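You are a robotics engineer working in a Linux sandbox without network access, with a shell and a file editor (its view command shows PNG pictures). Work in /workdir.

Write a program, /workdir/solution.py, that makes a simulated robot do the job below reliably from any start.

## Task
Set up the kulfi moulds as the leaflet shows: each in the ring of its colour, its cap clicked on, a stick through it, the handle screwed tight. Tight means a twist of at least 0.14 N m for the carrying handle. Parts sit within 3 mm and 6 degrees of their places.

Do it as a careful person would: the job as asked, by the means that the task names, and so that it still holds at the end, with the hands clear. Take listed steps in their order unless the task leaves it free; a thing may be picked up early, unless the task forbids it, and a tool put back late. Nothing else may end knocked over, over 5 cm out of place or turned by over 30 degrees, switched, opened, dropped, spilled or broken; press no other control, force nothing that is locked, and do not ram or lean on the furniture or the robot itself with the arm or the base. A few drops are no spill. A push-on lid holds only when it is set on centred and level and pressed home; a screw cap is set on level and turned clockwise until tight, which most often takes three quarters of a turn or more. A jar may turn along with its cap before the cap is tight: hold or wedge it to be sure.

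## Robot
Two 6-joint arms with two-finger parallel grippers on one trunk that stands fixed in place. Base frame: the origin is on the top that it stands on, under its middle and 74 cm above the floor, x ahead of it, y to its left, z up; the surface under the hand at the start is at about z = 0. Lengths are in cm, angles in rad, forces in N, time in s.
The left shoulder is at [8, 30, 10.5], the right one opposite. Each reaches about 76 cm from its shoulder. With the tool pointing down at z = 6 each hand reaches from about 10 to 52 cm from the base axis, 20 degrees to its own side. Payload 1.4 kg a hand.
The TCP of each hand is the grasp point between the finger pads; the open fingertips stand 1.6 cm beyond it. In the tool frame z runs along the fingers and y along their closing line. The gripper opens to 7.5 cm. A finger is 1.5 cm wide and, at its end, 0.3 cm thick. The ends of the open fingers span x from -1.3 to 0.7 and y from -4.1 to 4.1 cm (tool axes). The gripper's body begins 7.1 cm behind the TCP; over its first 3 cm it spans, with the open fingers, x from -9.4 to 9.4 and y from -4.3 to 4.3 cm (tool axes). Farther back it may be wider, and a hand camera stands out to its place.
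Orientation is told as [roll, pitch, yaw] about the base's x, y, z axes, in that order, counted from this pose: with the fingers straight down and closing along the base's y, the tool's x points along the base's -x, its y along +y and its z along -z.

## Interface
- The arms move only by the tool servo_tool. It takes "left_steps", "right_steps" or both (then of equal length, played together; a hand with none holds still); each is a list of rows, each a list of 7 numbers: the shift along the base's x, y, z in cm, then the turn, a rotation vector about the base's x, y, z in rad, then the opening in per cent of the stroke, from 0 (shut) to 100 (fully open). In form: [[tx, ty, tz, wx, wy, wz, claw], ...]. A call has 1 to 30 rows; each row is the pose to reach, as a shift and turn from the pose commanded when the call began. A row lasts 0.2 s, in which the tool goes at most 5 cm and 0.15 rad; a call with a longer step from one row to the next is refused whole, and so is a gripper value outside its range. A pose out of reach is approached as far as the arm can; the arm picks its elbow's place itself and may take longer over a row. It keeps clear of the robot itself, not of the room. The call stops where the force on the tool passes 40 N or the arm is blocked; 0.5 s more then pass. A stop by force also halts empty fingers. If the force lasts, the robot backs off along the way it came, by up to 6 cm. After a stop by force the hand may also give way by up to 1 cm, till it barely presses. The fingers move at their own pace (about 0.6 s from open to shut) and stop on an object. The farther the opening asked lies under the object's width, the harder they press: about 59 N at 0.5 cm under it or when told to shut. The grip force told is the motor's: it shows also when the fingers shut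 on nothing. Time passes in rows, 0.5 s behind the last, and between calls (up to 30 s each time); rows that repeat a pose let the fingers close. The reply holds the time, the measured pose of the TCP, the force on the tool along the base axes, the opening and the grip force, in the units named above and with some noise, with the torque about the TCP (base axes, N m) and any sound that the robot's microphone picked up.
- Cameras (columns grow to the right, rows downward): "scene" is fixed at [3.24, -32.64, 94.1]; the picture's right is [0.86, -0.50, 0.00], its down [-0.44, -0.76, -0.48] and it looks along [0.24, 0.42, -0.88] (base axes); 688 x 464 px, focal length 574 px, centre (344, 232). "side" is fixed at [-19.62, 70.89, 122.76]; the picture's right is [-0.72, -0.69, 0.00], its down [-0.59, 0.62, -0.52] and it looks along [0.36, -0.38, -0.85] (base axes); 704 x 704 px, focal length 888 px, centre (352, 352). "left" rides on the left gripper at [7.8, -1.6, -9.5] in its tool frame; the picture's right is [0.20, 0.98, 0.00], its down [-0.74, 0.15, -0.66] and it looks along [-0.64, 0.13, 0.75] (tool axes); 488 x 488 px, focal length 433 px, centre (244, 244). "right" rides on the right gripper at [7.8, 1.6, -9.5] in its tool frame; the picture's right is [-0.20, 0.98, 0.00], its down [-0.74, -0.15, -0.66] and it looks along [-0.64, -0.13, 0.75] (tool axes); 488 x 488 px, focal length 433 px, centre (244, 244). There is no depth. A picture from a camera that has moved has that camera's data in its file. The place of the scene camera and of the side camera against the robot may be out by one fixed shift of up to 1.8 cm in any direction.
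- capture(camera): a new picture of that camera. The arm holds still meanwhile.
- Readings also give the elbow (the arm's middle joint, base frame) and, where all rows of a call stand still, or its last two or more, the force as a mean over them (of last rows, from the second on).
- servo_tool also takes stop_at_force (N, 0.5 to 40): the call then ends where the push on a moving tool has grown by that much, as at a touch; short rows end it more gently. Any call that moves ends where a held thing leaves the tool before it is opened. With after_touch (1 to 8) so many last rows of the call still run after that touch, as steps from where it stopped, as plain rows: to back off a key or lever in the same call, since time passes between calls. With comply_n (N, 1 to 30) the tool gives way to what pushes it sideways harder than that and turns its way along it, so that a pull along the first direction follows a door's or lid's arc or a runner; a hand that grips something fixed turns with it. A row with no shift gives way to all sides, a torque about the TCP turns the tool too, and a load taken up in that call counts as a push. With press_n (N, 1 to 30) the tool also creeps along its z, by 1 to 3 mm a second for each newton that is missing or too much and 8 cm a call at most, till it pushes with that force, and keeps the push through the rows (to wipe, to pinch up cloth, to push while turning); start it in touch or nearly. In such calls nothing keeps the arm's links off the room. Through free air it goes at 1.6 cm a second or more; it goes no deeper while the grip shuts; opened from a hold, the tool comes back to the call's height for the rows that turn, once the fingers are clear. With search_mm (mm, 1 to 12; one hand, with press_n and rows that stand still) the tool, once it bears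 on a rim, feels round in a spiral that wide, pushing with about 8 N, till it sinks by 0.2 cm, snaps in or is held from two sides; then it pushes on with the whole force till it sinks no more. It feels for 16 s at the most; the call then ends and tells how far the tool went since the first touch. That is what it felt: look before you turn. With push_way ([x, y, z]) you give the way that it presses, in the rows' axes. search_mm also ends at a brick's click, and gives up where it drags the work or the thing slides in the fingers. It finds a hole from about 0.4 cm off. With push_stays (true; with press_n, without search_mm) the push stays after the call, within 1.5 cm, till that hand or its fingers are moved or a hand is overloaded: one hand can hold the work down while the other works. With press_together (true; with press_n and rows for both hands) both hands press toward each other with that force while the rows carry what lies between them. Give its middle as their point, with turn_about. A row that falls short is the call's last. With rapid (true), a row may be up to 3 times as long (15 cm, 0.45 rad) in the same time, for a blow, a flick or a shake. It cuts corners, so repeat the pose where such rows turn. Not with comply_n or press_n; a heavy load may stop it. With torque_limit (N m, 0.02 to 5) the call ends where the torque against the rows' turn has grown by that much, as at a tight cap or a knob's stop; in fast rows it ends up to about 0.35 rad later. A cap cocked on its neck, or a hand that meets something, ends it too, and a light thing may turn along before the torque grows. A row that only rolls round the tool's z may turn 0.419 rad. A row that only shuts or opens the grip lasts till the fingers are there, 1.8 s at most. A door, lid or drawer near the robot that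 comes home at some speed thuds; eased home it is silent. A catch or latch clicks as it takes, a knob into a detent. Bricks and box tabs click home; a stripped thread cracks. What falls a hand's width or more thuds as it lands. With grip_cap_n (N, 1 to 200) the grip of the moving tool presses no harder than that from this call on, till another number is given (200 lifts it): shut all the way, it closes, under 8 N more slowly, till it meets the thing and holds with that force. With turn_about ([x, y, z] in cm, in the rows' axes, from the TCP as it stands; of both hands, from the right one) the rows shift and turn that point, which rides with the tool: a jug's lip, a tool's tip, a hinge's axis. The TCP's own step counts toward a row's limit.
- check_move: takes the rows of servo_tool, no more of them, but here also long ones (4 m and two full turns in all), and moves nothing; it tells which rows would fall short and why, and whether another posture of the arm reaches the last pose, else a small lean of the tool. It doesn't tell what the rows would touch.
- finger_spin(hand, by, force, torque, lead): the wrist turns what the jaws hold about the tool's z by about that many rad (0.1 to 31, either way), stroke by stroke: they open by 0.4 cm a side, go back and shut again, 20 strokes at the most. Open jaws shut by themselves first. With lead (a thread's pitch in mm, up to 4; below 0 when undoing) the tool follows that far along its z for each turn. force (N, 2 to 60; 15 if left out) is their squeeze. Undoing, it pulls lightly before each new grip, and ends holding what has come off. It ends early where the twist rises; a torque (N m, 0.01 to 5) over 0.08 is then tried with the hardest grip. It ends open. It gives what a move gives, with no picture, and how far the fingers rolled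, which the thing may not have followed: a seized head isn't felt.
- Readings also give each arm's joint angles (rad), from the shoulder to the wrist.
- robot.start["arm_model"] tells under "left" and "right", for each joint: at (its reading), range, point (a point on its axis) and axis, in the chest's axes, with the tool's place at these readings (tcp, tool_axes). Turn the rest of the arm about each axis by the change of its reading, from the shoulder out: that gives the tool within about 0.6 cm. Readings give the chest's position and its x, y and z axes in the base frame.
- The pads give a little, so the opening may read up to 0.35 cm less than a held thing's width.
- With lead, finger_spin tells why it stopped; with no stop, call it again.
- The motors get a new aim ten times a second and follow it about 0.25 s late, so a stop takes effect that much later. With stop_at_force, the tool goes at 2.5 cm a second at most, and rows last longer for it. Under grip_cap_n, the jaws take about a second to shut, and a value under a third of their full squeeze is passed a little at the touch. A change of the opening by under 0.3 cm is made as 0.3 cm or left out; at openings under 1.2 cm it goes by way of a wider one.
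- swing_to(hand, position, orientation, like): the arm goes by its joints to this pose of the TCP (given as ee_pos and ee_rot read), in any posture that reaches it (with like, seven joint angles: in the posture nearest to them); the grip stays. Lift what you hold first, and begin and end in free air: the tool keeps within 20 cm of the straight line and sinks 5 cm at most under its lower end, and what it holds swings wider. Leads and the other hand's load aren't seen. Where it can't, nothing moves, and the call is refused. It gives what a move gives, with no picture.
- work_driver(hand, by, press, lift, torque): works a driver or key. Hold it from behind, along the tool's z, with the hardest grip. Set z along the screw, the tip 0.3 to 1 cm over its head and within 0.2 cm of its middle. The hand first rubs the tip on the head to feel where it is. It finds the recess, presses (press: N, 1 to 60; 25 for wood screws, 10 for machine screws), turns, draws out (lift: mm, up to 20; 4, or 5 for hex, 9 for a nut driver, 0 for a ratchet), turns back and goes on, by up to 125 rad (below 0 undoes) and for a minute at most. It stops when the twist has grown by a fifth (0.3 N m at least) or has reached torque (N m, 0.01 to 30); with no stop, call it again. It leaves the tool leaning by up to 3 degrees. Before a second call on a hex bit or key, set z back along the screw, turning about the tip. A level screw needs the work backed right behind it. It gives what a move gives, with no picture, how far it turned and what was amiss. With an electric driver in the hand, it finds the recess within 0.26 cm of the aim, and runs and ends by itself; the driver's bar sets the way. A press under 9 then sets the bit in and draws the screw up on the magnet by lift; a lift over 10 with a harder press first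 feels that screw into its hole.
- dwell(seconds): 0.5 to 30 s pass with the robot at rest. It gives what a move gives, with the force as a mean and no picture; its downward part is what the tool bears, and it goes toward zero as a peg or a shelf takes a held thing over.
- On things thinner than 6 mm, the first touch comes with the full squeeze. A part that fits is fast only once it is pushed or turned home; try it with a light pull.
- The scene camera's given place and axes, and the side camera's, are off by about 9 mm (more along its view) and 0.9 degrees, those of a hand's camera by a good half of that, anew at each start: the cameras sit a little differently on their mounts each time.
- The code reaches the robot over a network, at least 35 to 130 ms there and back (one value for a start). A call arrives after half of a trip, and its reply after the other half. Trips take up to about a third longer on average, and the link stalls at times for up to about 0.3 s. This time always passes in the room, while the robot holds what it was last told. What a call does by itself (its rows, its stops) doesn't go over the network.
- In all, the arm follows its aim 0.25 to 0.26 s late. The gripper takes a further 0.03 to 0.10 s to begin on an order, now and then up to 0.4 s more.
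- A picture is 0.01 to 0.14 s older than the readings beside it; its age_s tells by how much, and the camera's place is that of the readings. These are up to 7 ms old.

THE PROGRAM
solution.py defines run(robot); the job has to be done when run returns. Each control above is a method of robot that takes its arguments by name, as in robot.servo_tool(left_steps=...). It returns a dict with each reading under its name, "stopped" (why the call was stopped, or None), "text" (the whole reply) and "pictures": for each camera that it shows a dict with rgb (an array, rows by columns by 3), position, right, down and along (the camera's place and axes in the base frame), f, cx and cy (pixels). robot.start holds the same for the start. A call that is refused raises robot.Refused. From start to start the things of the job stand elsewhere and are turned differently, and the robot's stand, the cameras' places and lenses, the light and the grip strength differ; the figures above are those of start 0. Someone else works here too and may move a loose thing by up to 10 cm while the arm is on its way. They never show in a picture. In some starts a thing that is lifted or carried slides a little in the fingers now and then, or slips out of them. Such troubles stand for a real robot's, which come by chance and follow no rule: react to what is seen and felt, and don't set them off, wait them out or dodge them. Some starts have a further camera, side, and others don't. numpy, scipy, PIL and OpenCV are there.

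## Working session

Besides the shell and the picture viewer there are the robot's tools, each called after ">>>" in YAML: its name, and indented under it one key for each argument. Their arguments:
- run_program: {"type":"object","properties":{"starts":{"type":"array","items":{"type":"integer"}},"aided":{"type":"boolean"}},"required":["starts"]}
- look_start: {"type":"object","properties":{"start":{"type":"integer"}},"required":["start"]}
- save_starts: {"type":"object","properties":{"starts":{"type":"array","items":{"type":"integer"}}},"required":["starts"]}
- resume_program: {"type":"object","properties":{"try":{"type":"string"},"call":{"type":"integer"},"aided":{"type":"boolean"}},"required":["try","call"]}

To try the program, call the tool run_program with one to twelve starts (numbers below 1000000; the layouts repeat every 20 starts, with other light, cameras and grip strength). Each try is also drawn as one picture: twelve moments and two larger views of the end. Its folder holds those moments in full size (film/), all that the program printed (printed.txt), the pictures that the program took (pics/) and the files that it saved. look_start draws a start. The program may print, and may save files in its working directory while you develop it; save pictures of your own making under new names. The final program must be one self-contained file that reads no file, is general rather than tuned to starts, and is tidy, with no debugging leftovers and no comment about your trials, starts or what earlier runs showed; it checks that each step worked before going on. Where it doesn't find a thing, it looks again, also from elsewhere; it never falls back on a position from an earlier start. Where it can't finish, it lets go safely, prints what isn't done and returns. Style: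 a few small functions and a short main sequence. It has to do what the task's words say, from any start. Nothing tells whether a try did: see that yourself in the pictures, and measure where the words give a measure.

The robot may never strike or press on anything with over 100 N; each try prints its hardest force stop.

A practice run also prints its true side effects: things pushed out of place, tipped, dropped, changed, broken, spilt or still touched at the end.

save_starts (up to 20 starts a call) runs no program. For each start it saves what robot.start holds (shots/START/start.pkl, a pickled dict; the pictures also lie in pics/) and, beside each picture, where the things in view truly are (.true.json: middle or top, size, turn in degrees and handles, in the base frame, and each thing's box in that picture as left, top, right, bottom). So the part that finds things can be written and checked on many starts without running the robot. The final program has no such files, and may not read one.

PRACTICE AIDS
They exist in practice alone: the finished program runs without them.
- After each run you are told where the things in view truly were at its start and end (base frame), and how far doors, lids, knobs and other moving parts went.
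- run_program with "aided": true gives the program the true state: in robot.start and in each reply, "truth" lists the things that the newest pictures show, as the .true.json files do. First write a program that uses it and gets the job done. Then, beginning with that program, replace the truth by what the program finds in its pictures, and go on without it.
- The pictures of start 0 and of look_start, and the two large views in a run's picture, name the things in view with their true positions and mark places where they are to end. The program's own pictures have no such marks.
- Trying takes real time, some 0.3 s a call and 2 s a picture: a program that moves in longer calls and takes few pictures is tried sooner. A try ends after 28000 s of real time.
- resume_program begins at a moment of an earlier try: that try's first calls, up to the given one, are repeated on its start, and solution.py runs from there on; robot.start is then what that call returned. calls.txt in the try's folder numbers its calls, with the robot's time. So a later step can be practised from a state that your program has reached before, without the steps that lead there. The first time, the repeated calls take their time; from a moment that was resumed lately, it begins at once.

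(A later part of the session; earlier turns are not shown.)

```bash
cd /workdir; cat src/60_scene.py src/70_plan.py
```

```text
# ---------------------------------------------------------------- the parts and the scene

def grip_poses(heights, tilts, depth=0.0, skews=(0,)):
    """Tool poses in a part's frame: the point of its axis at each height lies by depth beyond the TCP."""
    return np.array([shift(height * UP) @ hand_pose(0, tilt * DEG) @ shift([0.2, 0, -depth]) @ turn(2, skew * DEG)
                     for height, tilt, skew in grid(heights, tilts, skews)])


def either_way(*tilts):
    return np.r_[tilts, np.negative(tilts)]


def axis_balls(*balls):
    return np.array([[0, 0, height, radius] for height, radius in balls], float)


class Part:
    """A loose part. Its pose has its foot for origin and its axis for z.

    shape, top: all of it, and what shows once it is home. rests: how it may lie about. balls: the room it takes in the hand.
    Heights of its foot: entry, where it meets its seat; seat, where the hand lets go; rest, where it ends.
    It is lined up by gap over its entry, to within play; a thin part takes both hands' cameras for that.
    It is best held by a hand that leans by best_tilt, and pressed home by one that leans by no more than most_tilt.
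    """

    lift, opening, thin, most_tilt = 5.5, FULL_OPENING, False, 180

    def __init__(self, shade, ring=None):
        self.shade, self.ring = shade, ring
        self.pose, self.done, self.failed_tools = None, False, ()

    def __str__(self):
        return type(self).__name__.lower() if self.ring is None else f"{COLOURS[self.ring]} {type(self).__name__.lower()}"

    @property
    def lying(self):
        return self.pose[2, 2] < 0.6

    @property
    def middle(self):
        return pos(self.pose @ shift(self.shape.length / 2 * UP))

    def grips(self, goal):
        """The grips that serve to take it to a goal on the table, or home if there is none."""
        if self.lying and goal is not None and goal[2, 2] < 0.6:
            return self.turning_grips
        return self.lying_grips if self.lying else self.standing_grips

    @property
    def shown(self):
        return self.top if self.done else self.shape

    def approach(self, tools):
        """From where the open hand comes in to these poses."""
        return 5 * unit(UP - tools[..., :3, 1] * tools[..., 2:3, 1])


class Mould(Part):
    shape, top = MOULD, Turned([(1.8, 4.7, 2.19, 7.67), (2.19, 7.67, 2.19, 8.8)], [(2.19, 8.8), (2.045, 8.8)])
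    rests = leaning(0, 0.45) + leaning(83, 1.6, 18) + leaning(28, 0.8, 45)
    balls = axis_balls((1, 1.4), (3, 1.6), (5, 1.9), (7.3, 2.4))
    standing_grips = grip_poses([7.5], [5, 15, 25, 35, 45, -15, -30])
    lying_grips = grip_poses([7.2], either_way(48, 55, 62, 70, 83, 96, 110, 124), 0.2)
    turning_grips = grip_poses([7.2], either_way(70, 83, 96, 110), 0.2)
    widths, force, best_tilt = (3.7, 4.7), 15, 22
    entry, seat, rest, gap, play = 5.0, 0.7, 0.7, 0.8, 0.3


class Cap(Part):
    shape = top = CAP
    rests = leaning(0, 0.45)
    balls = np.c_[circle(1.6, 0.6, 6)[0], np.full(6, 1.0)]
    standing_grips = lying_grips = turning_grips = grip_poses([0.62], [0, 7, 14, 20, 30, 40, 50, -12], 1.15)
    widths, force, best_tilt, most_tilt = (4.6, 5.3), 40, 10, 20
    entry, seat, rest, gap, play = 9.5, 8.7, 8.7, 1.6, 0.15


class Stick(Part):
    shape, top = STICK, Turned([(0.3, 9.7, 0.3, 13.5)], [(0.3, 13.5)])
    rests = leaning(90, 0.7, 6)
    balls = axis_balls(*[(height, 0.4) for height in np.arange(0.3, 13.5, 1.6)])
    standing_grips = np.concatenate([grip_poses([height], [tilt], 0.6) for height, tilt in [(6.9, 22), (6.4, 30), (5.7, 38), (5.3, 46), (5.2, 54)]])
    lying_grips = grip_poses([4.5], either_way(48, 55, 62, 76, 90), 1.3)
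    turning_grips = grip_poses([6.7], either_way(76, 90), 1.3)
    widths, force, best_tilt, opening, lift, thin = (0.25, 0.9), 40, 25, 3.0, 4.5, True
    entry, seat, rest, gap, play = 10.6, 7.6, 1.1, 0.7, 0.12

    @property
    def shown(self):
        return super().shown if self.done or self.lying else STICK_IN_HOLDER

    def approach(self, tools):
        return super().approach(tools) if self.lying else -4.5 * tools[..., :3, 2]


class Handle(Part):
    shape = top = HANDLE
    rests = leaning(87, 1.4, 8)
    balls = axis_balls((0.8, 1.2), (3, 0.5), (5, 0.5), (7, 0.5), (9, 0.6), (11, 1.8))
    standing_grips = lying_grips = grip_poses([10.95], [52, 58, 64, 70], 0.7)
    turning_grips = np.concatenate([grip_poses([height], either_way(76, 90, 104), depth, (-18, 0, 18)) for height, depth in [(5, 1.1), (7.5, 1.1), (10.95, 1)]])
    widths, force, best_tilt, opening, thin = (0.45, 3.4), 50, 58, 5.5, True
    entry, seat, rest, gap, play = 6.6, 5.9, 5.35, 0.7, 0.1


TABLE = Solid(shift([30, 0, -10.5]), (200, 200, 10))     # floors count half a centimetre low, so that fingertips may reach them


class Scene:
    """Where everything is, as far as it is known."""

    def __init__(self):
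        self.moulds, self.caps = ([kind(shade, ring) for ring, shade in enumerate(COLOURS)] for kind in (Mould, Cap))
        self.sticks, self.handle = [Stick("wood") for _ in COLOURS], Handle("white")
        self.parts = self.moulds + self.caps + self.sticks + [self.handle]
        self.stand, self.boards, self.fixtures, self.clutter, self.spots = None, [], [], [], None

    def floor(self, points):
        return 0.9 * np.any([board.gap(points * [1, 1, 0]) < 0 for board in self.boards] + [points[..., 0] > np.inf], 0)

    def things(self, *but):
        """The solids that stand on the table."""
        stand = [] if self.stand is None else [Solid(self.stand @ shift(2.5 * UP), (0, 0, 2.5), 10), Solid(self.stand @ shift(5.8 * UP), (0, 0, 0.8), 1)]
        return self.fixtures + stand + [solid for part in self.parts if part.pose is not None and part not in but for solid in part.shape.solids(part.pose)]

    def solids(self, *but):
        return [TABLE] + POLE + self.boards + self.clutter + self.things(*but)

    def stacks(self):
        """The solids that the rings will come to hold."""
        return [solid for ring in range(len(COLOURS)) for kind in (Mould, Cap, Stick) for solid in kind.top.solids(self.home(ring, kind.rest))]

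    def stack(self, part):
        """The part, and the parts under it in its ring."""
        column = [] if part.ring is None or not (part.done or part.thin) else [self.moulds[part.ring], self.caps[part.ring]]
        return [part] + column[:self.parts.index(part) // len(COLOURS)]

    def move_stand(self, pose):
        self.stand = level(pose)
        for part in self.parts:
            if part.done:
                self.note_home(part)

    def note_home(self, part):
        part.done, part.pose = True, self.home(part.ring, part.rest)

    def home(self, ring, height):
        return shift(pos(self.stand @ shift(height * UP + (0 if ring is None else RING_PLACES[ring]))))

    @property
    def tops(self):
        """The heights and radii at which each ring's colour shows from above."""
        return [[(5, 0, 2.8), (10, 0, 2.5) if cap.done else (9.5, 0, 2.2)] if mould.done else [(5, 1.8, 2.8)] for mould, cap in zip(self.moulds, self.caps)]

    def fit_stand(self, view, guess, slack=(1.5, 1.5, 2.5, 0.07, 0.07, 0.1)):
        """The stand, with the parts that it has got, in one view, from a guess that is right to about half a centimetre."""
        seated = [part for part in self.moulds + self.caps + self.sticks if part.done]
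        places = [*RING_PLACES, (0, 0, 0)] + [RING_PLACES[part.ring] + part.rest * UP for part in seated]
        scale = view.f / np.linalg.norm(pos(guess) - pos(view.pose))
        rough = Fit(Group([RING_EDGE] * 6 + [PLATE] + [part.top.silhouette for part in seated], places), guess,
                    [view.tinted("pink", "blue", "orange", "yellow", "green")], slack, np.round(scale * np.array([0.7, 0.6, 0.45]) + 1))
        shape = Group([RING] * 6 + [PLATE] + [part.top for part in seated], places)
        return max((Fit(shape, guess, [view], slack, (5, 4, 3, 3, 2, 2, 2), start=start) for start in (rough.x, None)), key=lambda fit: fit.support)

    def unhidden(self, views, point, *but):
        """The views without the things that stand in front of a point."""
        solids = [solid for solid in self.things(*but) if solid.corners[:, 2].max() > point[2] - 1.5]
        for view in views:
            eye = pos(view.pose)
            sight = np.linspace(eye, point, 30)
            yield view.without([solid.corners for solid in solids
                                if np.linalg.norm((pos(solid.pose) - eye)[:2]) < np.linalg.norm((point - eye)[:2]) + 1 and solid.gap(sight).min() < 7])

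    def resting(self, shape, guess):
        """The poses near a guess in which a shape rests on the table or the boards."""
        if guess[2, 2] > 0.99:
            foot = pos(guess) * [1, 1, 0]
            rim = circle(shape.cones[0, 0] + 0.3, 0, 12)[0]
            floors = self.floor(foot + rim)
            slope = unit(floors @ rim)
            poses = [shift(foot + z * UP) for z in np.unique(floors)]
            return poses + [standing(foot + z * UP, unit(UP - rise * slope)) for z, rise in ((0.6, 0.22), (0.9, 0.36)) if np.ptp(floors) and shape is CAP]
        if guess[2, 2] > 0.6:
            return [guess]
        ends = apply(guess, np.outer([0.05, 0.93], shape.length * UP))
        ends[:, 2] = self.floor(ends) + [shape.cones[0, 0], shape.cones[:, 2].max()]
        return [standing(ends[0] - 0.05 * shape.length * unit(ends[1] - ends[0]), unit(ends[1] - ends[0]))]

    def lying_at(self, spot, shape):
        return [self.resting(shape, spot @ lying @ shift(-shape.length / 2 * UP))[0] for lying in leaning(90, 0, 45)]

    def search(self, part, overhead, count=3):
        """The fit of a part that is best in the overhead's views, or None."""
        points = overhead.places + 1.5 * UP
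        allowed = np.min([solid.gap(points) for solid in POLE + self.things(part)], 0) > 0.5
        fits = []
        for guess in overhead.likely(part.shape, part.shade, part.rests, count, allowed):
            views = sorted(overhead.views, key=lambda view: -np.prod(filling(view, part.shape, part.shade, guess)) * view.f / np.linalg.norm(pos(view.pose) - pos(guess)))
            views = list(self.unhidden(views[:6], apply(guess, part.shape.core)[1], part))
            for pose in self.resting(part.shape, guess):
                loose = 0.003 if pose[2, 2] > 0.999 else 0.04
                fits.append(refine(part.shape, part.shade, pose, views, (1.5, 1.5, 0.02, loose, loose, 0.2)))
        for fit in fits:
            fit.merit *= 0.6 if any(solid.gap(apply(fit.pose, part.shape.core)[1]) < -1 for solid in self.clutter) else 1
        return max(fits, key=lambda fit: fit.merit, default=None)

    def map_fixtures(self, overhead):
        """Finds the boards, the leaflet, the sticks in their holder, and whatever else takes up room."""
        def fitted(shape, shade, guess):
            return Fit(shape, guess, [view.tinted(shade) for view in overhead.views], (1, 1, 0.005, 1e-4, 1e-4, 0.05), (10, 7, 5, 4)).pose

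        self.boards = [Solid(fitted(BOARD, "wood", guess), (*BOARD.half, 0.4)) for guess in overhead.likely(BOARD, "wood", headings(4, 12), 2)]
        beyond = overhead.places[..., 0] > pos(self.stand)[0] + 12
        self.fixtures = []
        for guess in overhead.likely(LEAFLET, "white", headings(4, 16), 1, beyond):
            edge = fitted(LEAFLET, "table", guess) @ shift([-LEAFLET.half[0], 0, 0])
            self.fixtures.append(Solid(edge @ turn(1, LEAFLET_LEAN) @ shift([1, 0, 15]), (1, LEAFLET.half[1], 16)))
            self.fixtures.append(Solid(edge @ shift([11, 0, 1]), (10, LEAFLET.half[1], 1)))
        for guess in overhead.likely(HELD_STICKS, "upright", headings(3, 15), 1, self.floor(overhead.places) > 0):
            holder = Fit(HELD_STICKS, guess, overhead.views, (0.5, 0.5, 0.005, 1e-4, 1e-4, 0.05), (4, 3, 3, 2), 1.5).pose
            self.fixtures.append(Solid(holder @ shift(2.2 * UP), (4, 7.5, 2.2)))
            for stick, place in zip(self.sticks, HOLDER_PLACES):
                stick.pose = shift(pos(holder @ shift(place)))
        self.map_clutter(overhead)

    def map_clutter(self, overhead):
        table, wood = overhead.map("table", 0.5), overhead.map("wood", 0.5)
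        seen, known = table[..., 1] > 0.1, np.min([solid.gap(overhead.places + 0.3 * UP) for solid in self.solids()[1:]], 0) < 1.5
        covered = cv2.morphologyEx((seen & ~known & (table[..., 0] < 0.3 * table[..., 1])).astype(np.uint8), cv2.MORPH_OPEN, np.ones((14, 14)))
        count, labels = cv2.connectedComponents(covered)
        self.clutter = []
        for label in range(1, count):
            middle, size, angle = cv2.minAreaRect(overhead.places[labels == label][:, :2].astype(np.float32))
            pose, half = shift([*middle, 0]) @ turn(2, angle * DEG), np.divide(size, 2)
            self.clutter += [Solid(pose, (*half, 2.5)), Solid(pose, (*half + 1, 11), least=0.4)]
        bare = seen & (table[..., 0] + wood[..., 0] > 0.6 * table[..., 1])
        self.spots = overhead.places[::4, ::4][cv2.blur(bare.astype(np.float32), (14, 14))[::4, ::4] > 0.95]

    def free_spots(self, part):
        """Poses for a part to stand in, on level ground, and how much room each has."""
        floors = self.floor(self.spots[:, None] + circle(3.5, 0, 12)[0])
        spots = (self.spots + floors[:, :1] * UP)[np.ptp(floors, axis=1) == 0]
        return shift(spots), np.min([solid.gap(spots + 1.5 * UP) for solid in POLE + self.clutter + self.things(part)], 0)


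# ---------------------------------------------------------------- planning grips

SPINS = headings(10)
HOVER = 2.5     # how high over its seat a part waits to be lined up


def squared(pose):
    """The pose of a round thing, spun so that its y axis is level if it leans."""
    x, y, z = pose[:3, 2]
    return pose if z > 0.995 else shift(pos(pose)) @ turn(2, np.arctan2(y, x)) @ turn(1, np.arccos(z))


def clamped(held):
    """A part's pose in the tool frame once the pads have centred and squared it."""
    point = pos(inv(held)) * UP
    return shift(pos(held @ shift(point)) * [1, 0, 1]) @ turn(1, np.arctan2(held[..., 0, 2], held[..., 2, 2])) @ shift(-point)


def rate(room, tools, offsets, opening, leeway):
    """What it costs to work at each tool pose and at its offsets: tight room, joints near their limits, jaws off level.

    Plans are made with no leeway, and carried out with some.
    """
    q = room.arm.inverse(shift(offsets) @ tools)
    slant, spare = abs(tools[..., 2, 1]), joint_room(q).min(0)
    able, costs = (spare > 0.06 - 0.1 * leeway) & (slant < 0.42 + 0.2 * leeway), np.full(spare.shape, np.inf)
    if able.any():
        gaps, (_, _, elbow, _, yaw, roll) = room.gaps(q[:, able], opening).min(0), q[0, able].T
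        tight = 0.4 * (2 - gaps).clip(0)**2 + 10 * (0.15 - gaps).clip(0)
        costs[able] = (np.where(gaps.min(-1) > 0.15 - leeway, tight.sum(-1), np.inf) + 5 * slant[able]
                       + 30 * (0.25 - spare[able]).clip(0)**2 + 0.6 * yaw**2 + 0.4 * roll**2 + 8 * (1.1 - elbow).clip(0)**2)
    return costs


def tilt(tools):
    return np.arccos(-tools[..., 2, 2].clip(-1, 1)) / DEG


def likeness(tools, tool):
    return 1 - np.tanh(3 * np.linalg.norm(rotvec(tools @ inv(tool)), axis=-1))


def rate_takes(room, part, grips, leeway):
    """Tool poses, by grip and spin, to take a part, and their costs."""
    tools = squared(part.pose) @ SPINS @ grips[:, None]
    way = part.approach(tools)
    costs = rate(room, tools, np.array([0 * way, way / 2, way, 0 * way + part.lift * UP]), part.opening, leeway)
    costs += sum(3 * likeness(tools, tool)**0.3 for tool in part.failed_tools)
    return tools, costs + (0.04 * abs(tilt(grips) - part.best_tilt) + 6 * abs(grips[:, 2, 1]))[:, None]


def rate_puts(room, part, grips, goal, depth, leeway):
    """Tool poses, by grip and spin, to put a part at goal from by depth higher up, and their costs."""
    tools = squared(goal) @ SPINS @ grips[:, None]
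    return tools, rate(room, tools, np.outer([0, 0.5, 1], (depth + HOVER) * UP)[:, None, None], part.widths[1] + 1.3, leeway)


class Move:
    """The cheapest way for one of some hands to take a part to a goal: its home, or a place on the table."""

    def __init__(self, job, hands, part, goal=None, leeway=0):
        self.part, self.goal, self.cost, grips = part, goal, np.inf, part.grips(goal)
        for hand in hands:
            room = job.room(hand)
            room.solids += job.scene.stacks() if part.shape is HANDLE and goal is None else []
            tools, takes = rate_takes(room, part, grips, leeway)
            takes += (0.7 * (tilt(grips) - part.most_tilt).clip(0)[:, None] if goal is None else 0) - (2 * likeness(tools, hand.pose) if leeway else 0)
            able = np.flatnonzero(takes.min(1) < np.inf)
            if len(able):
                _, puts = rate_puts(job.room(hand, part), part, inv(clamped(inv(grips[able]))), *self.ending(job.scene), leeway)
                costs = takes[able].min(1) + puts.min(1)
                if costs.min() < self.cost:
                    grip = able[costs.argmin()]
                    self.cost, self.hand, self.tool = costs.min(), hand, tools[grip, takes[grip].argmin()]

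    def ending(self, scene):
        """Where the part is let go, and how deep it goes in to get there."""
        part = self.part
        return (scene.home(part.ring, part.seat), part.entry - part.seat) if self.goal is None else (self.goal, 1.0)


def staging_places(job, part, count=10):
    """Free places on the table that suit both the hand nearest to a part and the one nearest to its home."""
    spots, room = job.scene.free_spots(part)
    costs = 0.5 * (9 - room).clip(0) + np.where(room < 4.5, np.inf, 0)
    for end in (part.middle, pos(job.scene.home(part.ring, 0))):
        base = min((pos(hand.base) for hand in job.hands), key=lambda p: np.linalg.norm(p - end))
        costs += (np.linalg.norm(pos(spots) - base, axis=1) - 33)**2 / 60 + np.linalg.norm(pos(spots) - end, axis=1) / 25
    while count and costs.min() < np.inf:
        spot, count = spots[costs.argmin()], count - 1
        costs[np.linalg.norm(pos(spots) - pos(spot), axis=1) < 5] = np.inf
        yield spot


def placed(part, pose):
    part = copy.copy(part)
    part.pose = pose
    return part


def next_move(job, parts):
    """The easiest move that takes one of the parts home, or else to where it can be taken home from."""
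    def homeward(part):
        return Move(job, job.hands, part)

    best = min(map(homeward, parts), key=lambda move: move.cost)
    if best.cost < 9:
        return best
    options = [(best.cost - 6, best)]
    for part in parts:
        spots = list(staging_places(job, part))
        moves = [Move(job, job.hands, part, spot) for spot in spots if not part.thin]
        options += [(move.cost / 2 + homeward(placed(part, move.goal)).cost, move) for move in moves if move.cost < np.inf]
        if part.lying and min(cost for cost, _ in options) > 15:
            for spot, lying in ((spot, lying) for spot in spots[:3] for lying in job.scene.lying_at(spot, part.shape)):
                move = Move(job, job.hands, part, lying)
                if move.cost < np.inf:
                    turned = placed(part, move.goal)
                    options.append((5 + move.cost / 2 + min(homeward(turned).cost, np.inf if part.thin else Move(job, job.hands, turned, spot).cost), move))
    cost, move = min(options, key=lambda option: option[0])
    if cost == np.inf:
        raise Failed(f"no way to take the {parts[0]} home")
    return move
```

```bash
cd /workdir; cat src/80_look.py
```

```text
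# ---------------------------------------------------------------- looking round

# Until the table has been looked at, the arms keep above all that may stand on it and in front of where the leaflet may lean.
UNSEEN = [Solid(shift([30, 0, 0]), (200, 200, 15)), Solid(shift([38, 0, 0]) @ turn(1, LEAFLET_LEAN) @ shift([30, 0, 0]), (30, 200, 200))]
RANDOM = np.random.default_rng(0)
CLOSE_UPS = np.array([turn(2, heading * DEG) @ turn(1, (90 + dip) * DEG) @ turn(2, (90 + spin) * DEG) @ shift([0, 0.2 * distance, -distance])
                      for heading, dip, spin, distance in grid(np.arange(0, 360, 12), [5, 15, 25, 35, 45], [-40, -20, 0, 20, 40], [22, 26, 31, 37])])


class Hand(Arm):
    """An arm with its camera, the postures that it looks from, and what it holds (held is that part's pose in the tool frame)."""

    def __init__(self, robot, side):
        super().__init__(robot, side)
        self.camera, self.part, self.held = HandCamera(self), None, None
        self.parking = np.array([1.4 if side == "left" else -1.4, -0.4, 1.3, 1.1, 0, 0])
        self.lookouts = RANDOM.uniform([-1.9, -1.1, 0.5, -0.3, -1.3, -1.9], [1.9, 1.2, 2.6, 1.45, 1.3, 1.9], (14000, 6))

    @property
    def load(self):
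        return NO_BALLS if self.part is None else carried(self.held, self.part.balls)

    def check_grip(self):
        low, high = self.part.widths
        if not low < self.width < high:
            raise Failed(f"the {self.side} hand hasn't got the {self.part}")

    def holding(self, frame, height):
        """The tool pose, turned no more than need be, that has the held part at a height on a frame's axis."""
        now = inv(frame) @ self.pose @ self.held
        return frame @ shift(height * UP) @ inv(standing(pos(now), now[:3, 2])) @ now @ inv(self.held)

    def over(self, seat, height):
        """The tool pose that has the held part by height over its entry, on the arc along which the shoulder lowers it in."""
        return self.arc(self.holding(seat, self.part.entry - 0.25), pos(self.held), height + 0.25)

    def sight(self, points):
        """How well each point is seen from each lookout, from 0 to 1, and the way from it to the camera."""
        cameras = self.forward(self.lookouts) @ self.camera.mount
        local = apply(inv(cameras), points)
        across, down = np.moveaxis(local[..., :2] / np.maximum(local[..., 2:], 1), -1, 0)
        open_view = (abs(across) < 0.5) & (down > -0.5) & ((down < -0.14) | ((abs(across) < 0.23) & (down < 0.45)))
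        return open_view * ((72 - np.linalg.norm(local, axis=-1)) / 27).clip(0, 1), pos(cameras)[:, None] - points

    def sight_from_above(self, points):
        sight, ways = self.sight(points)
        return sight * ((unit(ways)[..., 2] - 0.4) / 0.4).clip(0, 1), ways[:, 0]


class Watcher:
    """The two hands and the fixed cameras, and the scene as they have seen it."""

    def __init__(self, robot):
        self.robot, self.scene = robot, Scene()
        self.hands = [Hand(robot, "left"), Hand(robot, "right")]
        self.corrections = {name: np.eye(4) for name in ("scene", "side") if name in robot.start["pictures"]}
        for hand in self.hands:
            hand.lookouts = hand.lookouts[self.room(hand).gaps(hand.lookouts, FULL_OPENING).min(-1) > 3.5]

    def other(self, hand):
        return self.hands[hand is self.hands[0]]

    def room(self, hand, *but, now=False):
        """What a hand has to keep clear of, now or once the other is parked."""
        known, other = UNSEEN + POLE if self.scene.spots is None else self.scene.solids(*but), self.other(hand)
        return Room(hand, known + arm_solids(other, other.q if now else other.parking))

    def move(self, hand, q, within=0.01):
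        """Takes a hand through free air to joint angles q."""
        if abs(hand.q - q).max() > within:
            hand.swing(self.room(hand, hand.part, now=True).route(q, hand.load, hand.lookouts))

    def park(self, hand):
        self.move(hand, hand.parking, 0.15)

    def travel(self, hand, q):
        self.park(self.other(hand))
        self.move(hand, q)

    def look(self, hand, picture=None):
        picture = picture or self.robot.capture(camera=hand.side)["pictures"][hand.side]
        view = hand.camera.view(picture, hand.width)
        other = self.other(hand)
        robot = POLE + arm_solids(hand, view.q)[:3] + arm_solids(other, other.q)[:-1]
        return view.without([solid.corners for solid in robot]).without([apply(other.pose, finger) for finger in hand_solids(other.width)], 8)

    def look_from(self, hand, q):
        self.travel(hand, q)
        return self.without_loads(self.look(hand))

    def without_loads(self, view):
        return view.without([solid.corners for hand in self.hands if hand.part for solid in hand.part.shape.solids(hand.pose @ hand.held)])

    def vantage(self, hand, tool, point):
        """The joint angles nearest to a tool pose at which the camera has a point well in sight."""
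        steps = grid([0, 2, 4, 6, 9, 12], [0, 2, 4, 6], [0, 10, 20, 30, 40])
        ahead = unit((tool @ hand.camera.mount)[:3, 2] * [1, 1, 0])
        tools = shift(steps[:, 1:2] * UP - steps[:, :1] * ahead) @ tool @ turn(1, steps[:, 2] * DEG)
        q, (across, down, along) = hand.inverse(tools), apply(inv(tools @ hand.camera.mount), point[None])[:, 0].T
        gaps = self.room(hand, hand.part).gaps(q, hand.width, hand.load).min(-1)
        costs = steps @ [1, 1, 0.25] + 200 * (-0.42 - down / along).clip(0) + 200 * (abs(across) / along - 0.35).clip(0)
        return q[np.where((joint_room(q) > 0.05) & (gaps >= min(gaps[0], 1.5)), costs, 1e3 + costs[0] + steps.sum(1)).argmin()]

    def watch(self, hand, point, *across):
        """Brings the other hand to where its camera has a clear, near view of a point by this one's fingers, square to some directions."""
        other, cameras = self.other(hand), shift(point) @ CLOSE_UPS
        q, ways = other.inverse(cameras @ inv(other.camera.mount)), pos(cameras) - point
        costs = 4 * ((unit(ways) @ np.transpose(across))**2).sum(1) + np.linalg.norm(ways, axis=1) / 15 + 0.15 * abs(q - other.q).sum(1) + 0.3 * (q[:, 4:]**2).sum(1)
        best = np.argsort(np.where(joint_room(q) > 0.08, costs, np.inf))[:600]
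        best = best[(joint_room(q[best]) > 0.08) & (self.room(other, now=True).gaps(q[best], FULL_OPENING).min(-1) > 3)]
        if not len(best):
            raise Failed(f"the {other.side} hand can't get a view of the {hand.part}")
        rays = point + unit(ways[best])[:, None] * np.arange(3, 16, 0.5)[:, None]
        hidden = 1 - np.min([solid.gap(rays).min(1) for solid in self.scene.things(hand.part)], 0).clip(0, 1.2)
        self.move(other, q[best[(costs[best] + 3 * hidden).argmin()]])

    def fixed_views(self):
        """Views from the fixed cameras, with the hands out of the way."""
        self.travel(self.hands[0], self.hands[0].parking)
        robot, views = POLE + [solid for hand in self.hands for solid in arm_solids(hand, hand.q)], {}
        for name, correction in self.corrections.items():
            picture = self.robot.capture(camera=name)["pictures"][name]
            views[name] = View(picture, correction @ camera_pose(picture)).without([solid.corners for solid in robot])
            views[name].grey = table_grey(views[name])
        return views

    def scan(self, points, need, most):
        """Yields views of some points, up to so many a hand, each time from the lookout that shows most of what is still needed."""
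        sights = {hand: hand.sight_from_above(points) for hand in self.hands}
        suited = np.argmax([np.sort(sight, 0)[-8:].sum(0) + 0.01 * sight.sum(0) for sight, _ in sights.values()], 0)
        for hand in sorted(self.hands, key=lambda hand: abs(hand.q - hand.parking).max() < 0.15):
            sight, eyes = sights[hand]
            own, fresh = need * (suited == self.hands.index(hand)), RANDOM.uniform(0.7, 1, len(eyes))
            enough = 0.015 * (need**2).sum()
            for _ in range(most):
                gains = (np.minimum(sight, own) * own).sum(1) * fresh
                if gains.max() <= enough:
                    break
                best = (gains / (6 + abs(hand.lookouts - hand.q).sum(1))).argmax()
                view = self.look_from(hand, hand.lookouts[best])
                own = (own - sight[best] * sample(view.free, view.pixels(points)).clip(0.3)).clip(0)
                fresh *= (np.linalg.norm(eyes - eyes[best], axis=1) / 12).clip(0, 1)
                yield view

    def spot_stand(self, view, low=(0, -50), high=(60, 50)):
        """The stand's fit in a view, or None."""
        guess, score = Overhead([view], low, high).stand(self.scene.tops)
        fit = self.scene.fit_stand(view, guess) if score > 1.3 else None
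        return fit if fit and fit.support > 0.65 - 0.035 * sum(mould.done for mould in self.scene.moulds) and fit.seen > 120 else None

    def locate_stand(self):
        """Finds the stand roughly, with a fixed camera or else with the hands'."""
        points = grid(np.arange(20, 48, 4.0), np.arange(-36, 37, 4.0), [5])
        for views in (self.fixed_views().values(), self.scan(points, np.full(len(points), 2.0), 8)):
            for fit in filter(None, map(self.spot_stand, views)):
                return self.scene.move_stand(fit.pose)
        raise Failed("the stand is nowhere to be seen")

    def sight_stand(self, hand):
        """Looks at the stand in postures that differ as much as they can."""
        sight, variety, sightings = hand.sight_from_above(apply(self.scene.stand, 1.3 * RING_PLACES + 5 * UP))[0].mean(1), 2.5, []
        for _ in range(10):
            q = hand.lookouts[(sight**1.5 * variety * RANDOM.uniform(0.8, 1, len(sight))).argmax()]
            variety = np.minimum(variety, np.linalg.norm((hand.lookouts - q) * [1, 1, 1, 1.5, 1.5, 1], axis=1))
            view = self.look_from(hand, q)
            sightings.append((view, self.spot_stand(view, pos(self.scene.stand) - 22, pos(self.scene.stand) + 22)))
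            if sum(fit is not None for _, fit in sightings) == 6:
                break
        return [(view, fit) for view, fit in sightings if fit]

    def calibrate(self, hand, anchored):
        """Calibrates a hand on the stand, which keeps its known place if anchored and not moved. Returns the views taken."""
        for _ in range(3):
            sightings = self.sight_stand(hand)
            if len(sightings) >= 4:
                stand, misfits = hand.camera.calibrate(sightings, level(sightings[-1][1].pose), 6)
                if anchored and np.linalg.norm(difference(stand, self.scene.stand) * [1, 1, 1, 0, 0, 30]) < 1.5:
                    stand, misfits = hand.camera.calibrate(sightings, self.scene.stand, 0.05)
                if np.sort(misfits)[-2] < 10 and misfits[-1] < 25:
                    self.scene.move_stand(stand)
                    return [self.look(hand, view.picture) for view, _ in sightings]
            self.locate_stand()
        raise Failed(f"the {hand.side} hand's camera can't be calibrated")

    def get_ready(self):
        """Raises the hands, calibrates all cameras on the stand and maps the table."""
        for hand in self.hands:
            frame = shift(pos(hand.pose)) @ turn(2, hand.q[0])
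            hand.line(frame @ shift([-1, 0, 11]) @ turn(1, -27 * DEG) @ inv(frame) @ hand.pose, 2.5)
        self.locate_stand()
        first, second = sorted(self.hands, key=lambda hand: np.linalg.norm(pos(hand.base) - pos(self.scene.stand)))
        views = self.calibrate(first, False) + self.calibrate(second, True)
        views += self.scan(*self.unseen(views), 8)
        for name, view in self.fixed_views().items():
            fit = self.spot_stand(view)
            if fit:
                self.corrections[name] = self.scene.stand @ inv(fit.pose)
                view.pose = self.corrections[name] @ view.pose
                views.append(view)
        self.scene.map_fixtures(self.overhead(views))
        self.find(self.scene.moulds + self.scene.caps + [self.scene.handle], views)

    def overhead(self, views):
        y = pos(self.scene.stand)[1]
        return Overhead(views, (-4, y - 58), (68, y + 58))

    def unseen(self, views):
        """Points of the table where parts may lie, and how many more good looks each needs."""
        overhead = self.overhead(views)
        points = overhead.places[::6, ::6] + 3 * UP
        looks = overhead.map("table", 3)[::6, ::6, 1] if views else 0 * points[..., 0]
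        robot = POLE + [solid for hand in self.hands for solid in arm_solids(hand, hand.q)[:2]]
        open_ground = np.min([solid.gap(points - 2.8 * UP) for solid in robot + self.scene.things(*self.scene.parts)], 0) > 1
        wanted = open_ground & (abs(points[..., 0] - 28) < 27) & (abs(points[..., 1] - pos(self.scene.stand)[1] - 3) < 46)
        return points[wanted], (1.5 - looks[wanted]).clip(0)

    def find(self, parts, views):
        """Finds parts in some views, and takes more views for those that are missing or doubtful."""
        for least in (0.58, 0.52, 0.46, 0.42):
            overhead, doubts = self.overhead(views), []
            for part in sorted(parts, key=lambda part: part.shade == "white"):
                fit = self.scene.search(part, overhead, 6 if part.shade == "white" else 3) if views else None
                part.pose = fit.pose if fit and fit.merit > least else None
                doubts += [apply(fit.pose, part.shape.core)[1]] if fit and 0.25 < fit.merit <= least else []
            parts = [part for part in parts if part.pose is None]
            if not parts:
                return
            points, need = self.unseen(views)
            if len(doubts) < len(parts):
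                views = views + list(self.scan(points, need + 0.3, 5))
            if doubts:
                views = views + list(self.scan(np.array(doubts), np.full(len(doubts), 1.8), 4))
```

```bash
cd /workdir; cat src/85_job.py
```

```text
# ---------------------------------------------------------------- handling parts

KNOB, PITCH = 11, 0.125 / (2 * np.pi)     # the height of the handle's knob, and how far its thread advances for each rad


class Job(Watcher):
    missed = ()

    def spot(self, hand, part, slack):
        """Notes exactly where a part is, looking round it if it has been moved."""
        view = self.look(hand)
        for _ in range(2):
            clear = next(self.scene.unhidden([view], apply(part.pose, part.shown.core)[1], *self.scene.stack(part)))
            loose = 0.015 if part.pose[2, 2] > 0.999 else 0.06
            fit = look_closely(part.shown, part.shade, part.pose, [clear], np.array([slack, slack, 0.6 * slack, loose, loose, 0.1]))
            if fit.support > 0.48 and fit.filled > 0.3 and fit.seen > 20:
                part.pose = fit.pose
                return
            fit = self.scene.search(part, Overhead([view], part.middle - 16, part.middle + 16))
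            if fit is None or fit.merit < 0.35:
                break
            part.pose = fit.pose
        part.pose = None
        raise Failed(f"the {part} isn't where it was")

    def take(self, move, lift):
        hand, part = move.hand, move.part
        hand.opening = part.opening
        for _ in range(4):
            self.travel(hand, hand.inverse(shift(part.approach(move.tool)) @ move.tool))
            self.spot(hand, part, 0.7)
            move = Move(self, [hand], part, move.goal, 0.5)
            if move.cost == np.inf:
                raise Failed(f"the {part} can't be taken as planned")
            if np.linalg.norm(difference(shift(part.approach(move.tool)) @ move.tool, hand.pose) * [1, 1, 1, 6, 6, 6]) < 2:
                break
        grip = inv(part.pose) @ move.tool
        hand.line(shift(0.55 * part.approach(move.tool)) @ move.tool, 1.0)
        self.spot(hand, part, 0.3)
        tool = part.pose @ grip
        if np.linalg.norm(pos(tool) - pos(move.tool)) > 1.5:
            raise Failed(f"the {part} has moved")
        hand.line(tool, 0.6)
        hand.settle(tool, within=0.15, height=0.2)
        hand.grip(0, part.force)
        hand.part, hand.held = part, clamped(inv(hand.pose) @ part.pose)
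        hand.check_grip()
        hand.line(shift(lift * UP) @ hand.pose, 1.0)

    def hover(self, hand, goal, depth):
        """The tool pose at which the held part best waits over its goal."""
        tools, costs = rate_puts(self.room(hand, hand.part), hand.part, inv(hand.held)[None], goal, depth, 1)
        if costs.min() == np.inf:
            raise Failed(f"the {hand.part} can't be put there as it is held")
        costs += np.tanh(4 * np.linalg.norm(tools[..., :3, 1] - hand.pose[:3, 1], axis=-1))
        return shift((depth + HOVER) * UP) @ tools[0, costs.argmin()]

    def sight_load(self, hand, *views):
        """Notes how the part sits in the hand, by some views of it. Tells whether they show it."""
        part, views = hand.part, [copy.copy(view) for view in views]
        for view in views:
            view.pose = inv(hand.pose) @ view.pose
        slack = np.array([0.8, 0.12, 0.5, 0.012, 0.12, 0.012])
        if part.thin:
            slack = slack * ([0.3, 1, 0.3, 1, 0.3, 1] if len(views) == 1 else [1.4, 6 if part.shape is HANDLE else 1, 1.5, 1, 1, 1])
        fit = look_closely(part.shape, part.shade, hand.held, views, slack)
        if fit.support < 0.5 and len(views) > part.thin:
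            slipped = [turn(1, angle * DEG) @ hand.held for angle in (-24, -12, 0, 12, 24)]
            fit = max((look_closely(part.shape, part.shade, held, views, slack * [1.5, 1, 2, 1, 1, 1]) for held in slipped), key=lambda fit: fit.support)
        if fit.support > 0.45:
            hand.held = fit.pose
        return fit.support > 0.45

    def sight_seat(self, view, part, slack, note=True):
        """The frame, at table height, on whose axis a part belongs; None if the view doesn't show it."""
        scene, slack = self.scene, np.array([slack, slack, 0.6 * slack, 0.015, 0.015, slack / 12])
        view, under = self.without_loads(view), {Cap: scene.moulds, Stick: scene.caps}.get(type(part))
        if under is None:
            fit = scene.fit_stand(view, scene.stand, slack)
            if fit.support > 0.45 and fit.seen > 40:
                if note:
                    scene.move_stand(fit.pose)
                return fit.pose @ inv(scene.stand) @ scene.home(part.ring, 0)
        else:
            under = under[part.ring]
            clear = next(scene.unhidden([view], apply(under.pose, under.top.core)[1], part, *scene.stack(under)))
            fit = look_closely(under.top, under.shade, under.pose, [clear], slack)
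            if fit.support > 0.55 and fit.seen > 30:
                if note:
                    under.pose = fit.pose
                return fit.pose @ shift(-under.rest * UP)
        return None

    def find_seat(self, hand):
        """Carries the held part to where its seat is in sight, and finds the stand anew if it has been moved."""
        part, scene = hand.part, self.scene
        for _ in range(3):
            hover = self.hover(hand, scene.home(part.ring, part.seat), part.entry - part.seat)
            self.travel(hand, self.vantage(hand, hover, pos(scene.home(part.ring, part.entry))))
            hand.check_grip()
            view = self.look(hand)
            self.sight_load(hand, view)
            seat = self.sight_seat(view, part, 0.7)
            if seat is not None:
                return seat
            self.stand_views()
        raise Failed(f"the place for the {part} can't be made out")

    def side_view(self, hand, seat):
        """The other hand's view of the held part, set right by the seat in it."""
        part, view = hand.part, self.look(self.other(hand))
        there = self.sight_seat(view, part, 0.7, False)
        if there is None:
            raise Failed(f"the place for the {part} is out of sight")
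        view.pose = shift(pos((seat - there) @ shift(part.entry * UP))) @ view.pose
        return next(self.scene.unhidden([view], pos(hand.pose @ hand.held) + UP, *self.scene.stack(part)))

    def measure(self, hand, seat, slack):
        """Looks at the held part and its seat together. Returns the seat's frame."""
        hand.check_grip()
        part = hand.part
        if part is self.scene.handle:
            first = self.side_view(hand, seat)
            self.watch(hand, pos(seat) + part.entry * UP, unit(pos(first.pose - seat) * [1, 1, 0]))
            self.sight_load(hand, first, self.side_view(hand, seat))
            return seat
        view = self.look(hand)
        if not part.thin:
            self.sight_load(hand, view)
        here = self.sight_seat(view, part, slack)
        seat = seat if here is None else here
        if part.thin:
            self.sight_load(hand, view, self.side_view(hand, seat))
        return seat

    def line_up(self, hand, seat):
        """Holds the part just over its seat. Returns the seat's frame as seen from there."""
        part = hand.part
        for n in range(5):
            hand.settle(hand.over(seat, part.gap + 0.4 * part.thin * (n == 0)), pos(hand.held), within=0.05)
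            seat = self.measure(hand, seat, 0.25 if n else 0.45)
            height = pos(inv(seat) @ hand.pose @ hand.held)[2] - part.entry
            miss = difference(hand.pose @ hand.held, hand.over(seat, height) @ hand.held)
            ev("miss", miss[:2], round(height, 2), miss[3:5] / DEG)
            if np.hypot(*miss[:2]) < part.play and np.linalg.norm(miss[3:]) < 2.5 * DEG:
                break
        return seat

    def enter(self, hand, seat, depth):
        """Lines the held part up and lowers it by depth into its seat, anew if it meets the rim. Returns the seat's frame."""
        part = hand.part
        for _ in range(4):
            seat, foot = self.line_up(hand, seat), pos(hand.held)
            hand.dip(hand.over(seat, 0.45), foot)
            hand.trim(hand.over(seat, pos(inv(seat) @ hand.pose @ hand.held)[2] - part.entry), foot, 0.05)
            ev("ready", pos(inv(seat) @ hand.pose @ hand.held), hand.force)
            for _ in range(2):
                hand.dip(hand.over(seat, -0.6), foot)
            ev("dipped", pos(inv(seat) @ hand.pose @ hand.held), hand.force)
            if depth > 0.6:
                hand.line(hand.holding(seat, part.entry - depth), 0.25)
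            ev("enter", pos(inv(seat) @ hand.pose @ hand.held), hand.force)
            if pos(inv(seat) @ hand.pose @ hand.held)[2] < part.entry - max(depth / 2, depth - 0.55):
                return seat
            hand.dip(hand.over(seat, part.gap), foot)
        raise Failed(f"the {part} doesn't go in")

    def let_go(self, hand):
        part = hand.part
        way = placed(part, hand.pose @ hand.held).approach(hand.pose)
        hand.relax()
        hand.grip(min(hand.width + 1.4, FULL_OPENING))
        hand.part = None
        hand.line(shift(way) @ hand.pose, 1.0)

    def set_down(self, hand, goal, depth=1.0):
        """Puts the held part on the table."""
        part = hand.part
        self.travel(hand, hand.inverse(self.hover(hand, goal, depth)))
        hand.check_grip()
        self.sight_load(hand, self.look(hand))
        hand.settle(shift(depth * UP) @ hand.holding(goal, 0), pos(hand.held), within=0.15)
        hand.line(shift(-0.15 * UP) @ hand.holding(goal, 0), 0.25)
        part.pose = goal
        self.let_go(hand)

    def seat_mould(self, hand, seat):
        seat = self.enter(hand, seat, 1.2)
        hand.line(hand.holding(seat, 2.0), 0.6)
        hand.settle(hand.holding(seat, 1.6), pos(hand.held))
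        hand.line(hand.holding(seat, Mould.seat), 0.25)

    def seat_cap(self, hand, seat):
        """Presses the cap ever harder until it clicks, and takes a fresh grip if it doesn't."""
        hand.snapped = False
        seat = self.enter(hand, seat, 0.6)
        tool = hand.holding(seat, Cap.seat + 0.1)
        for _ in range(3):
            with suppress(Failed):
                for _ in range(7):
                    if not hand.snapped:
                        hand.press(5, pos(hand.held))
                        ev("press", pos(inv(seat) @ hand.pose @ hand.held), hand.force)
            if hand.snapped:
                return
            hand.relax()
            hand.grip(hand.width + 1.2)
            hand.settle(tool, within=0.15)
            hand.grip(0, Cap.force)
            hand.check_grip()
        raise Failed(f"the {hand.part} doesn't click")

    def seat_stick(self, hand, seat):
        seat = self.enter(hand, seat, 1.9)
        hand.line(hand.holding(seat, Stick.seat), 0.5)
        ev("stick", pos(inv(seat) @ hand.pose @ hand.held), hand.force)
        if pos(inv(seat) @ hand.pose @ hand.held)[2] > Stick.seat + 1:
            raise Failed("the stick is stuck")

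    def seat_handle(self, hand, seat):
        handle = hand.part
        self.enter(hand, seat, 0.6)
        for _ in range(2):
            hand.press(3, pos(hand.held))
        ev("handle", pos(inv(seat) @ hand.pose @ hand.held), hand.force)
        if pos(inv(seat) @ hand.pose @ hand.held)[2] > handle.seat + 0.3:
            raise Failed("the handle doesn't go onto its stud")

    def stroke(self, hand):
        """The tool poses of the widest clockwise turn that the hand can give the handle as it holds it."""
        axis = pos(hand.pose @ hand.held @ shift(KNOB * UP))
        tools = shift(axis) @ headings(5, 65)[::-1] @ shift(-axis) @ hand.pose
        q, here = hand.inverse(tools), len(tools) // 2
        able = (joint_room(q) > 0.1) & (self.room(hand, hand.part).gaps(q, 4.5).min(-1) > 0.6)
        return tools[here - np.cumprod(able[here - 1::-1]).sum():here + 1 + np.cumprod(able[here + 1:]).sum()]

    def screw(self, hand):
        """Turns the handle stroke by stroke, until a fresh grip meets the tightening torque at once."""
        self.park(self.other(hand))
        tools, turned, snug = self.stroke(hand), 0, False
        while turned < 7 * 360 * DEG and len(tools) > 4:
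            path, before = hand.inverse(shift(-min(PITCH * turned, 0.5) * UP) @ tools), hand.pose
            stopped = hand.follow(path[abs(path - hand.q).sum(1).argmin():], torque_limit=0.2)
            angle = -difference(hand.pose, before)[5]
            ev("turn", round((turned + angle) / DEG), stopped, hand.reply[hand.side + "_wrist_torque"])
            if snug and stopped and angle < 20 * DEG:
                return self.wrench(hand)
            turned, snug = turned + max(angle, 20 * DEG), stopped
            hand.relax()
            hand.grip(4.4)
            hand.follow(path[abs(path - hand.q).sum(1).argmin()::-1])
            hand.settle(hand.forward(path[0]), within=0.15)
            hand.grip(0, Handle.force)
            hand.check_grip()
        raise Failed("the handle doesn't get tight")

    def wrench(self, hand):
        """Gives the snug handle a last, slow and firm twist."""
        axis = pos(hand.pose @ hand.held @ shift(KNOB * UP))
        r = hand.follow(hand.inverse(shift(axis) @ turn(2, -np.arange(1, 9) * 2 * DEG) @ shift(-axis) @ hand.pose), torque_limit=0.35)
        ev("wrench", r, hand.reply[hand.side + "_wrist_torque"])

    def lift_clear(self, hand):
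        """Draws the held part up out of its seat."""
        hand.check_grip()
        hand.line(shift(max(hand.part.entry + HOVER - pos(hand.pose @ hand.held)[2], 0) * UP) @ hand.pose, 0.6)

    def bring_home(self, hand):
        """Puts the held part into its seat, in up to three goes."""
        part = hand.part
        for last in (False, False, True):
            try:
                seat = self.find_seat(hand)
                self.travel(hand, hand.inverse(self.hover(hand, shift(pos(seat) + part.seat * UP), part.entry - part.seat)))
                if part.thin:
                    self.watch(hand, pos(seat) + (part.entry + 0.5) * UP, np.cross(UP, hand.pose[:3, 1]), 0.7 * UP)
                return {Mould: self.seat_mould, Cap: self.seat_cap, Stick: self.seat_stick, Handle: self.seat_handle}[type(part)](hand, seat)
            except Failed:
                if last:
                    raise
                self.lift_clear(hand)

    def carry_out(self, move):
        hand, part = move.hand, move.part
        self.take(move, part.lift)
        if move.goal is not None:
            return self.set_down(hand, move.goal)
        self.bring_home(hand)
        self.scene.note_home(part)
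        if part is self.scene.handle:
            self.screw(hand)
        self.let_go(hand)

    def put_aside(self, hand):
        """Puts the held part back where it was, or else on a free place."""
        part = hand.part
        self.lift_clear(hand)
        goals = [] if isinstance(part, Stick) and not part.lying else [part.pose]
        for spot in staging_places(self, part, 5):
            goals += self.scene.lying_at(spot, part.shape) if part.thin else [spot]
        costs = [rate_puts(self.room(hand, part), part, inv(hand.held)[None], goal, 1, 0.5)[1].min() - 2 * (goal is part.pose) for goal in goals]
        self.set_down(hand, goals[np.argmin(costs)])

    def recover(self):
        """Puts down what a hand still holds, or lets go of it if it is home or there is no other way."""
        for hand in self.hands:
            part = hand.part
            if part is not None and not part.done:
                with suppress(Failed):
                    self.put_aside(hand)
            if hand.part is not None:
                part.done, part.pose = False, None
                with suppress(Failed):
                    self.let_go(hand)

    def stand_views(self):
        """Finds the stand exactly. Returns views of it from above, each set right by the stand in it."""
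        scene = self.scene
        for _ in range(3):
            views = []
            for view in self.scan(apply(scene.stand, RING_PLACES + 9 * UP), np.full(len(RING_PLACES), 2.2), 4):
                fit = self.spot_stand(view, pos(scene.stand) - 22, pos(scene.stand) + 22)
                if fit and fit.seen > 300:
                    scene.move_stand(fit.pose)
                    view.pose = inv(fit.pose) @ view.pose
                    views.append(view)
            for view in views:
                view.pose = scene.stand @ view.pose
            if len(views) > 1:
                return views
            self.locate_stand()
        raise Failed("the stand can't be looked over")

    def inspect(self, parts):
        """Looks whether parts are home. Those that turn up elsewhere count as not done; returns those that lean."""
        scene, views, leaning, missing = self.scene, self.stand_views(), [], []
        for part in parts:
            home, top = scene.home(part.ring, part.rest), shift(part.shape.length * UP)
            clear = list(scene.unhidden(views, apply(home, part.top.core)[1], *scene.stack(part)))
            fit = look_closely(part.top, part.shade, home, clear, np.array([0.8, 0.8, 0.3, 0.03, 0.03, 0.01]))
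            ev("inspect", part, round(fit.support, 2), round(fit.filled, 2), pos(fit.pose @ top - home @ top))
            if fit.support < 0.45 or fit.filled < 0.3:
                missing.append(part)
            elif not part.thin:
                part.pose = fit.pose
                leaning += [part] * (np.linalg.norm(pos(fit.pose @ top - home @ top)[:2]) > 0.3).item()
        for part in missing:
            part.done, part.pose = False, None
        self.find(missing, [])
        for part in missing:
            if part.pose is None:
                scene.note_home(part)
        return leaning

    def straighten(self, part):
        """Lifts a leaning mould a little, by itself or by its cap, and sets it down upright."""
        move = Move(self, self.hands, part)
        if move.cost < np.inf:
            hand, scene = move.hand, self.scene
            self.take(move, 0.4)
            fit = scene.fit_stand(self.look(hand), scene.stand, np.array([0.5, 0.5, 0.3, 0.015, 0.015, 0.04]))
            seat = (fit.pose @ inv(scene.stand) if fit.support > 0.5 else np.eye(4)) @ scene.home(part.ring, 0)
            hand.settle(hand.holding(seat, part.rest + 0.4), pos(hand.held), within=0.05)
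            hand.line(hand.holding(seat, part.rest - 0.05), 0.2)
            self.let_go(hand)
            scene.note_home(part)

    def next_move(self, parts):
        """Plans for the parts that are not home yet. Those that are lost are looked for, and left till last if they don't turn up."""
        lost = [part for part in parts if part.pose is None]
        self.find(lost if len(lost) == len(parts) else [part for part in lost if part not in self.missed], [])
        self.missed, found = ([part for part in parts if (part.pose is None) is missing] for missing in (True, False))
        if not found:
            raise Failed(f"the {parts[0]} is nowhere to be seen")
        if isinstance(parts[0], Stick):
            self.share_rings(found)
        return next_move(self, found)

    def attempt(self, move):
        """Carries out a move; if it fails, that grip is less liked from then on."""
        try:
            self.carry_out(move)
        except Failed:
            move.part.failed_tools += (move.tool,)
            raise
        move.part.failed_tools = ()

    def install(self, parts):
        """Takes parts home one by one and looks them over, going on after a mishap."""
        scene, rounds, mishaps = self.scene, 0, 0
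        for _ in range(4 * len(parts) + 8):
            try:
                checkpoint(self)
                left = [part for part in parts if not part.done]
                if left:
                    self.attempt(self.next_move(left))
                    continue
                leaning, rounds = self.inspect(parts + [cap for cap in scene.caps if cap.done and cap not in parts]), rounds + 1
                if all(part.done for part in parts) and (not leaning or rounds > 2):
                    return
                for part in leaning:
                    self.straighten(part)
            except Failed as mishap:
                print("Mishap:", mishap)
                self.recover()
                mishaps += 1
                if mishaps > 7:
                    break
        if not all(part.done for part in parts):
            raise Failed(f"not every {type(parts[0]).__name__.lower()} could be put in its place")

    def lay_out_handle(self):
        """Moves the handle, if it lies where the full stand would be in the way of taking it."""
        try:
            checkpoint(self)
            move = self.next_move([self.scene.handle])
            if move.goal is not None:
                self.attempt(move)
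        except Failed:
            self.recover()

    def finish(self):
        """Lets go, gets the hands clear and tells what isn't done."""
        self.recover()
        for hand in self.hands * 2:
            with suppress(Failed):
                self.park(hand)
        left = [str(part) for part in self.scene.parts if not part.done]
        print("Not done: " + ", ".join(left) if left else "The kulfi set is put together.")

    def share_rings(self, sticks):
        """Gives the sticks the free ring that lies farthest from the arm beside them."""
        free = set(range(len(COLOURS))) - {stick.ring for stick in self.scene.sticks if stick.done}
        for stick in sticks:
            base = min((pos(hand.base) for hand in self.hands), key=lambda base: np.linalg.norm(base - stick.middle))
            stick.ring = max(free, key=lambda ring: np.linalg.norm(pos(self.scene.home(ring, 0)) - base))
```

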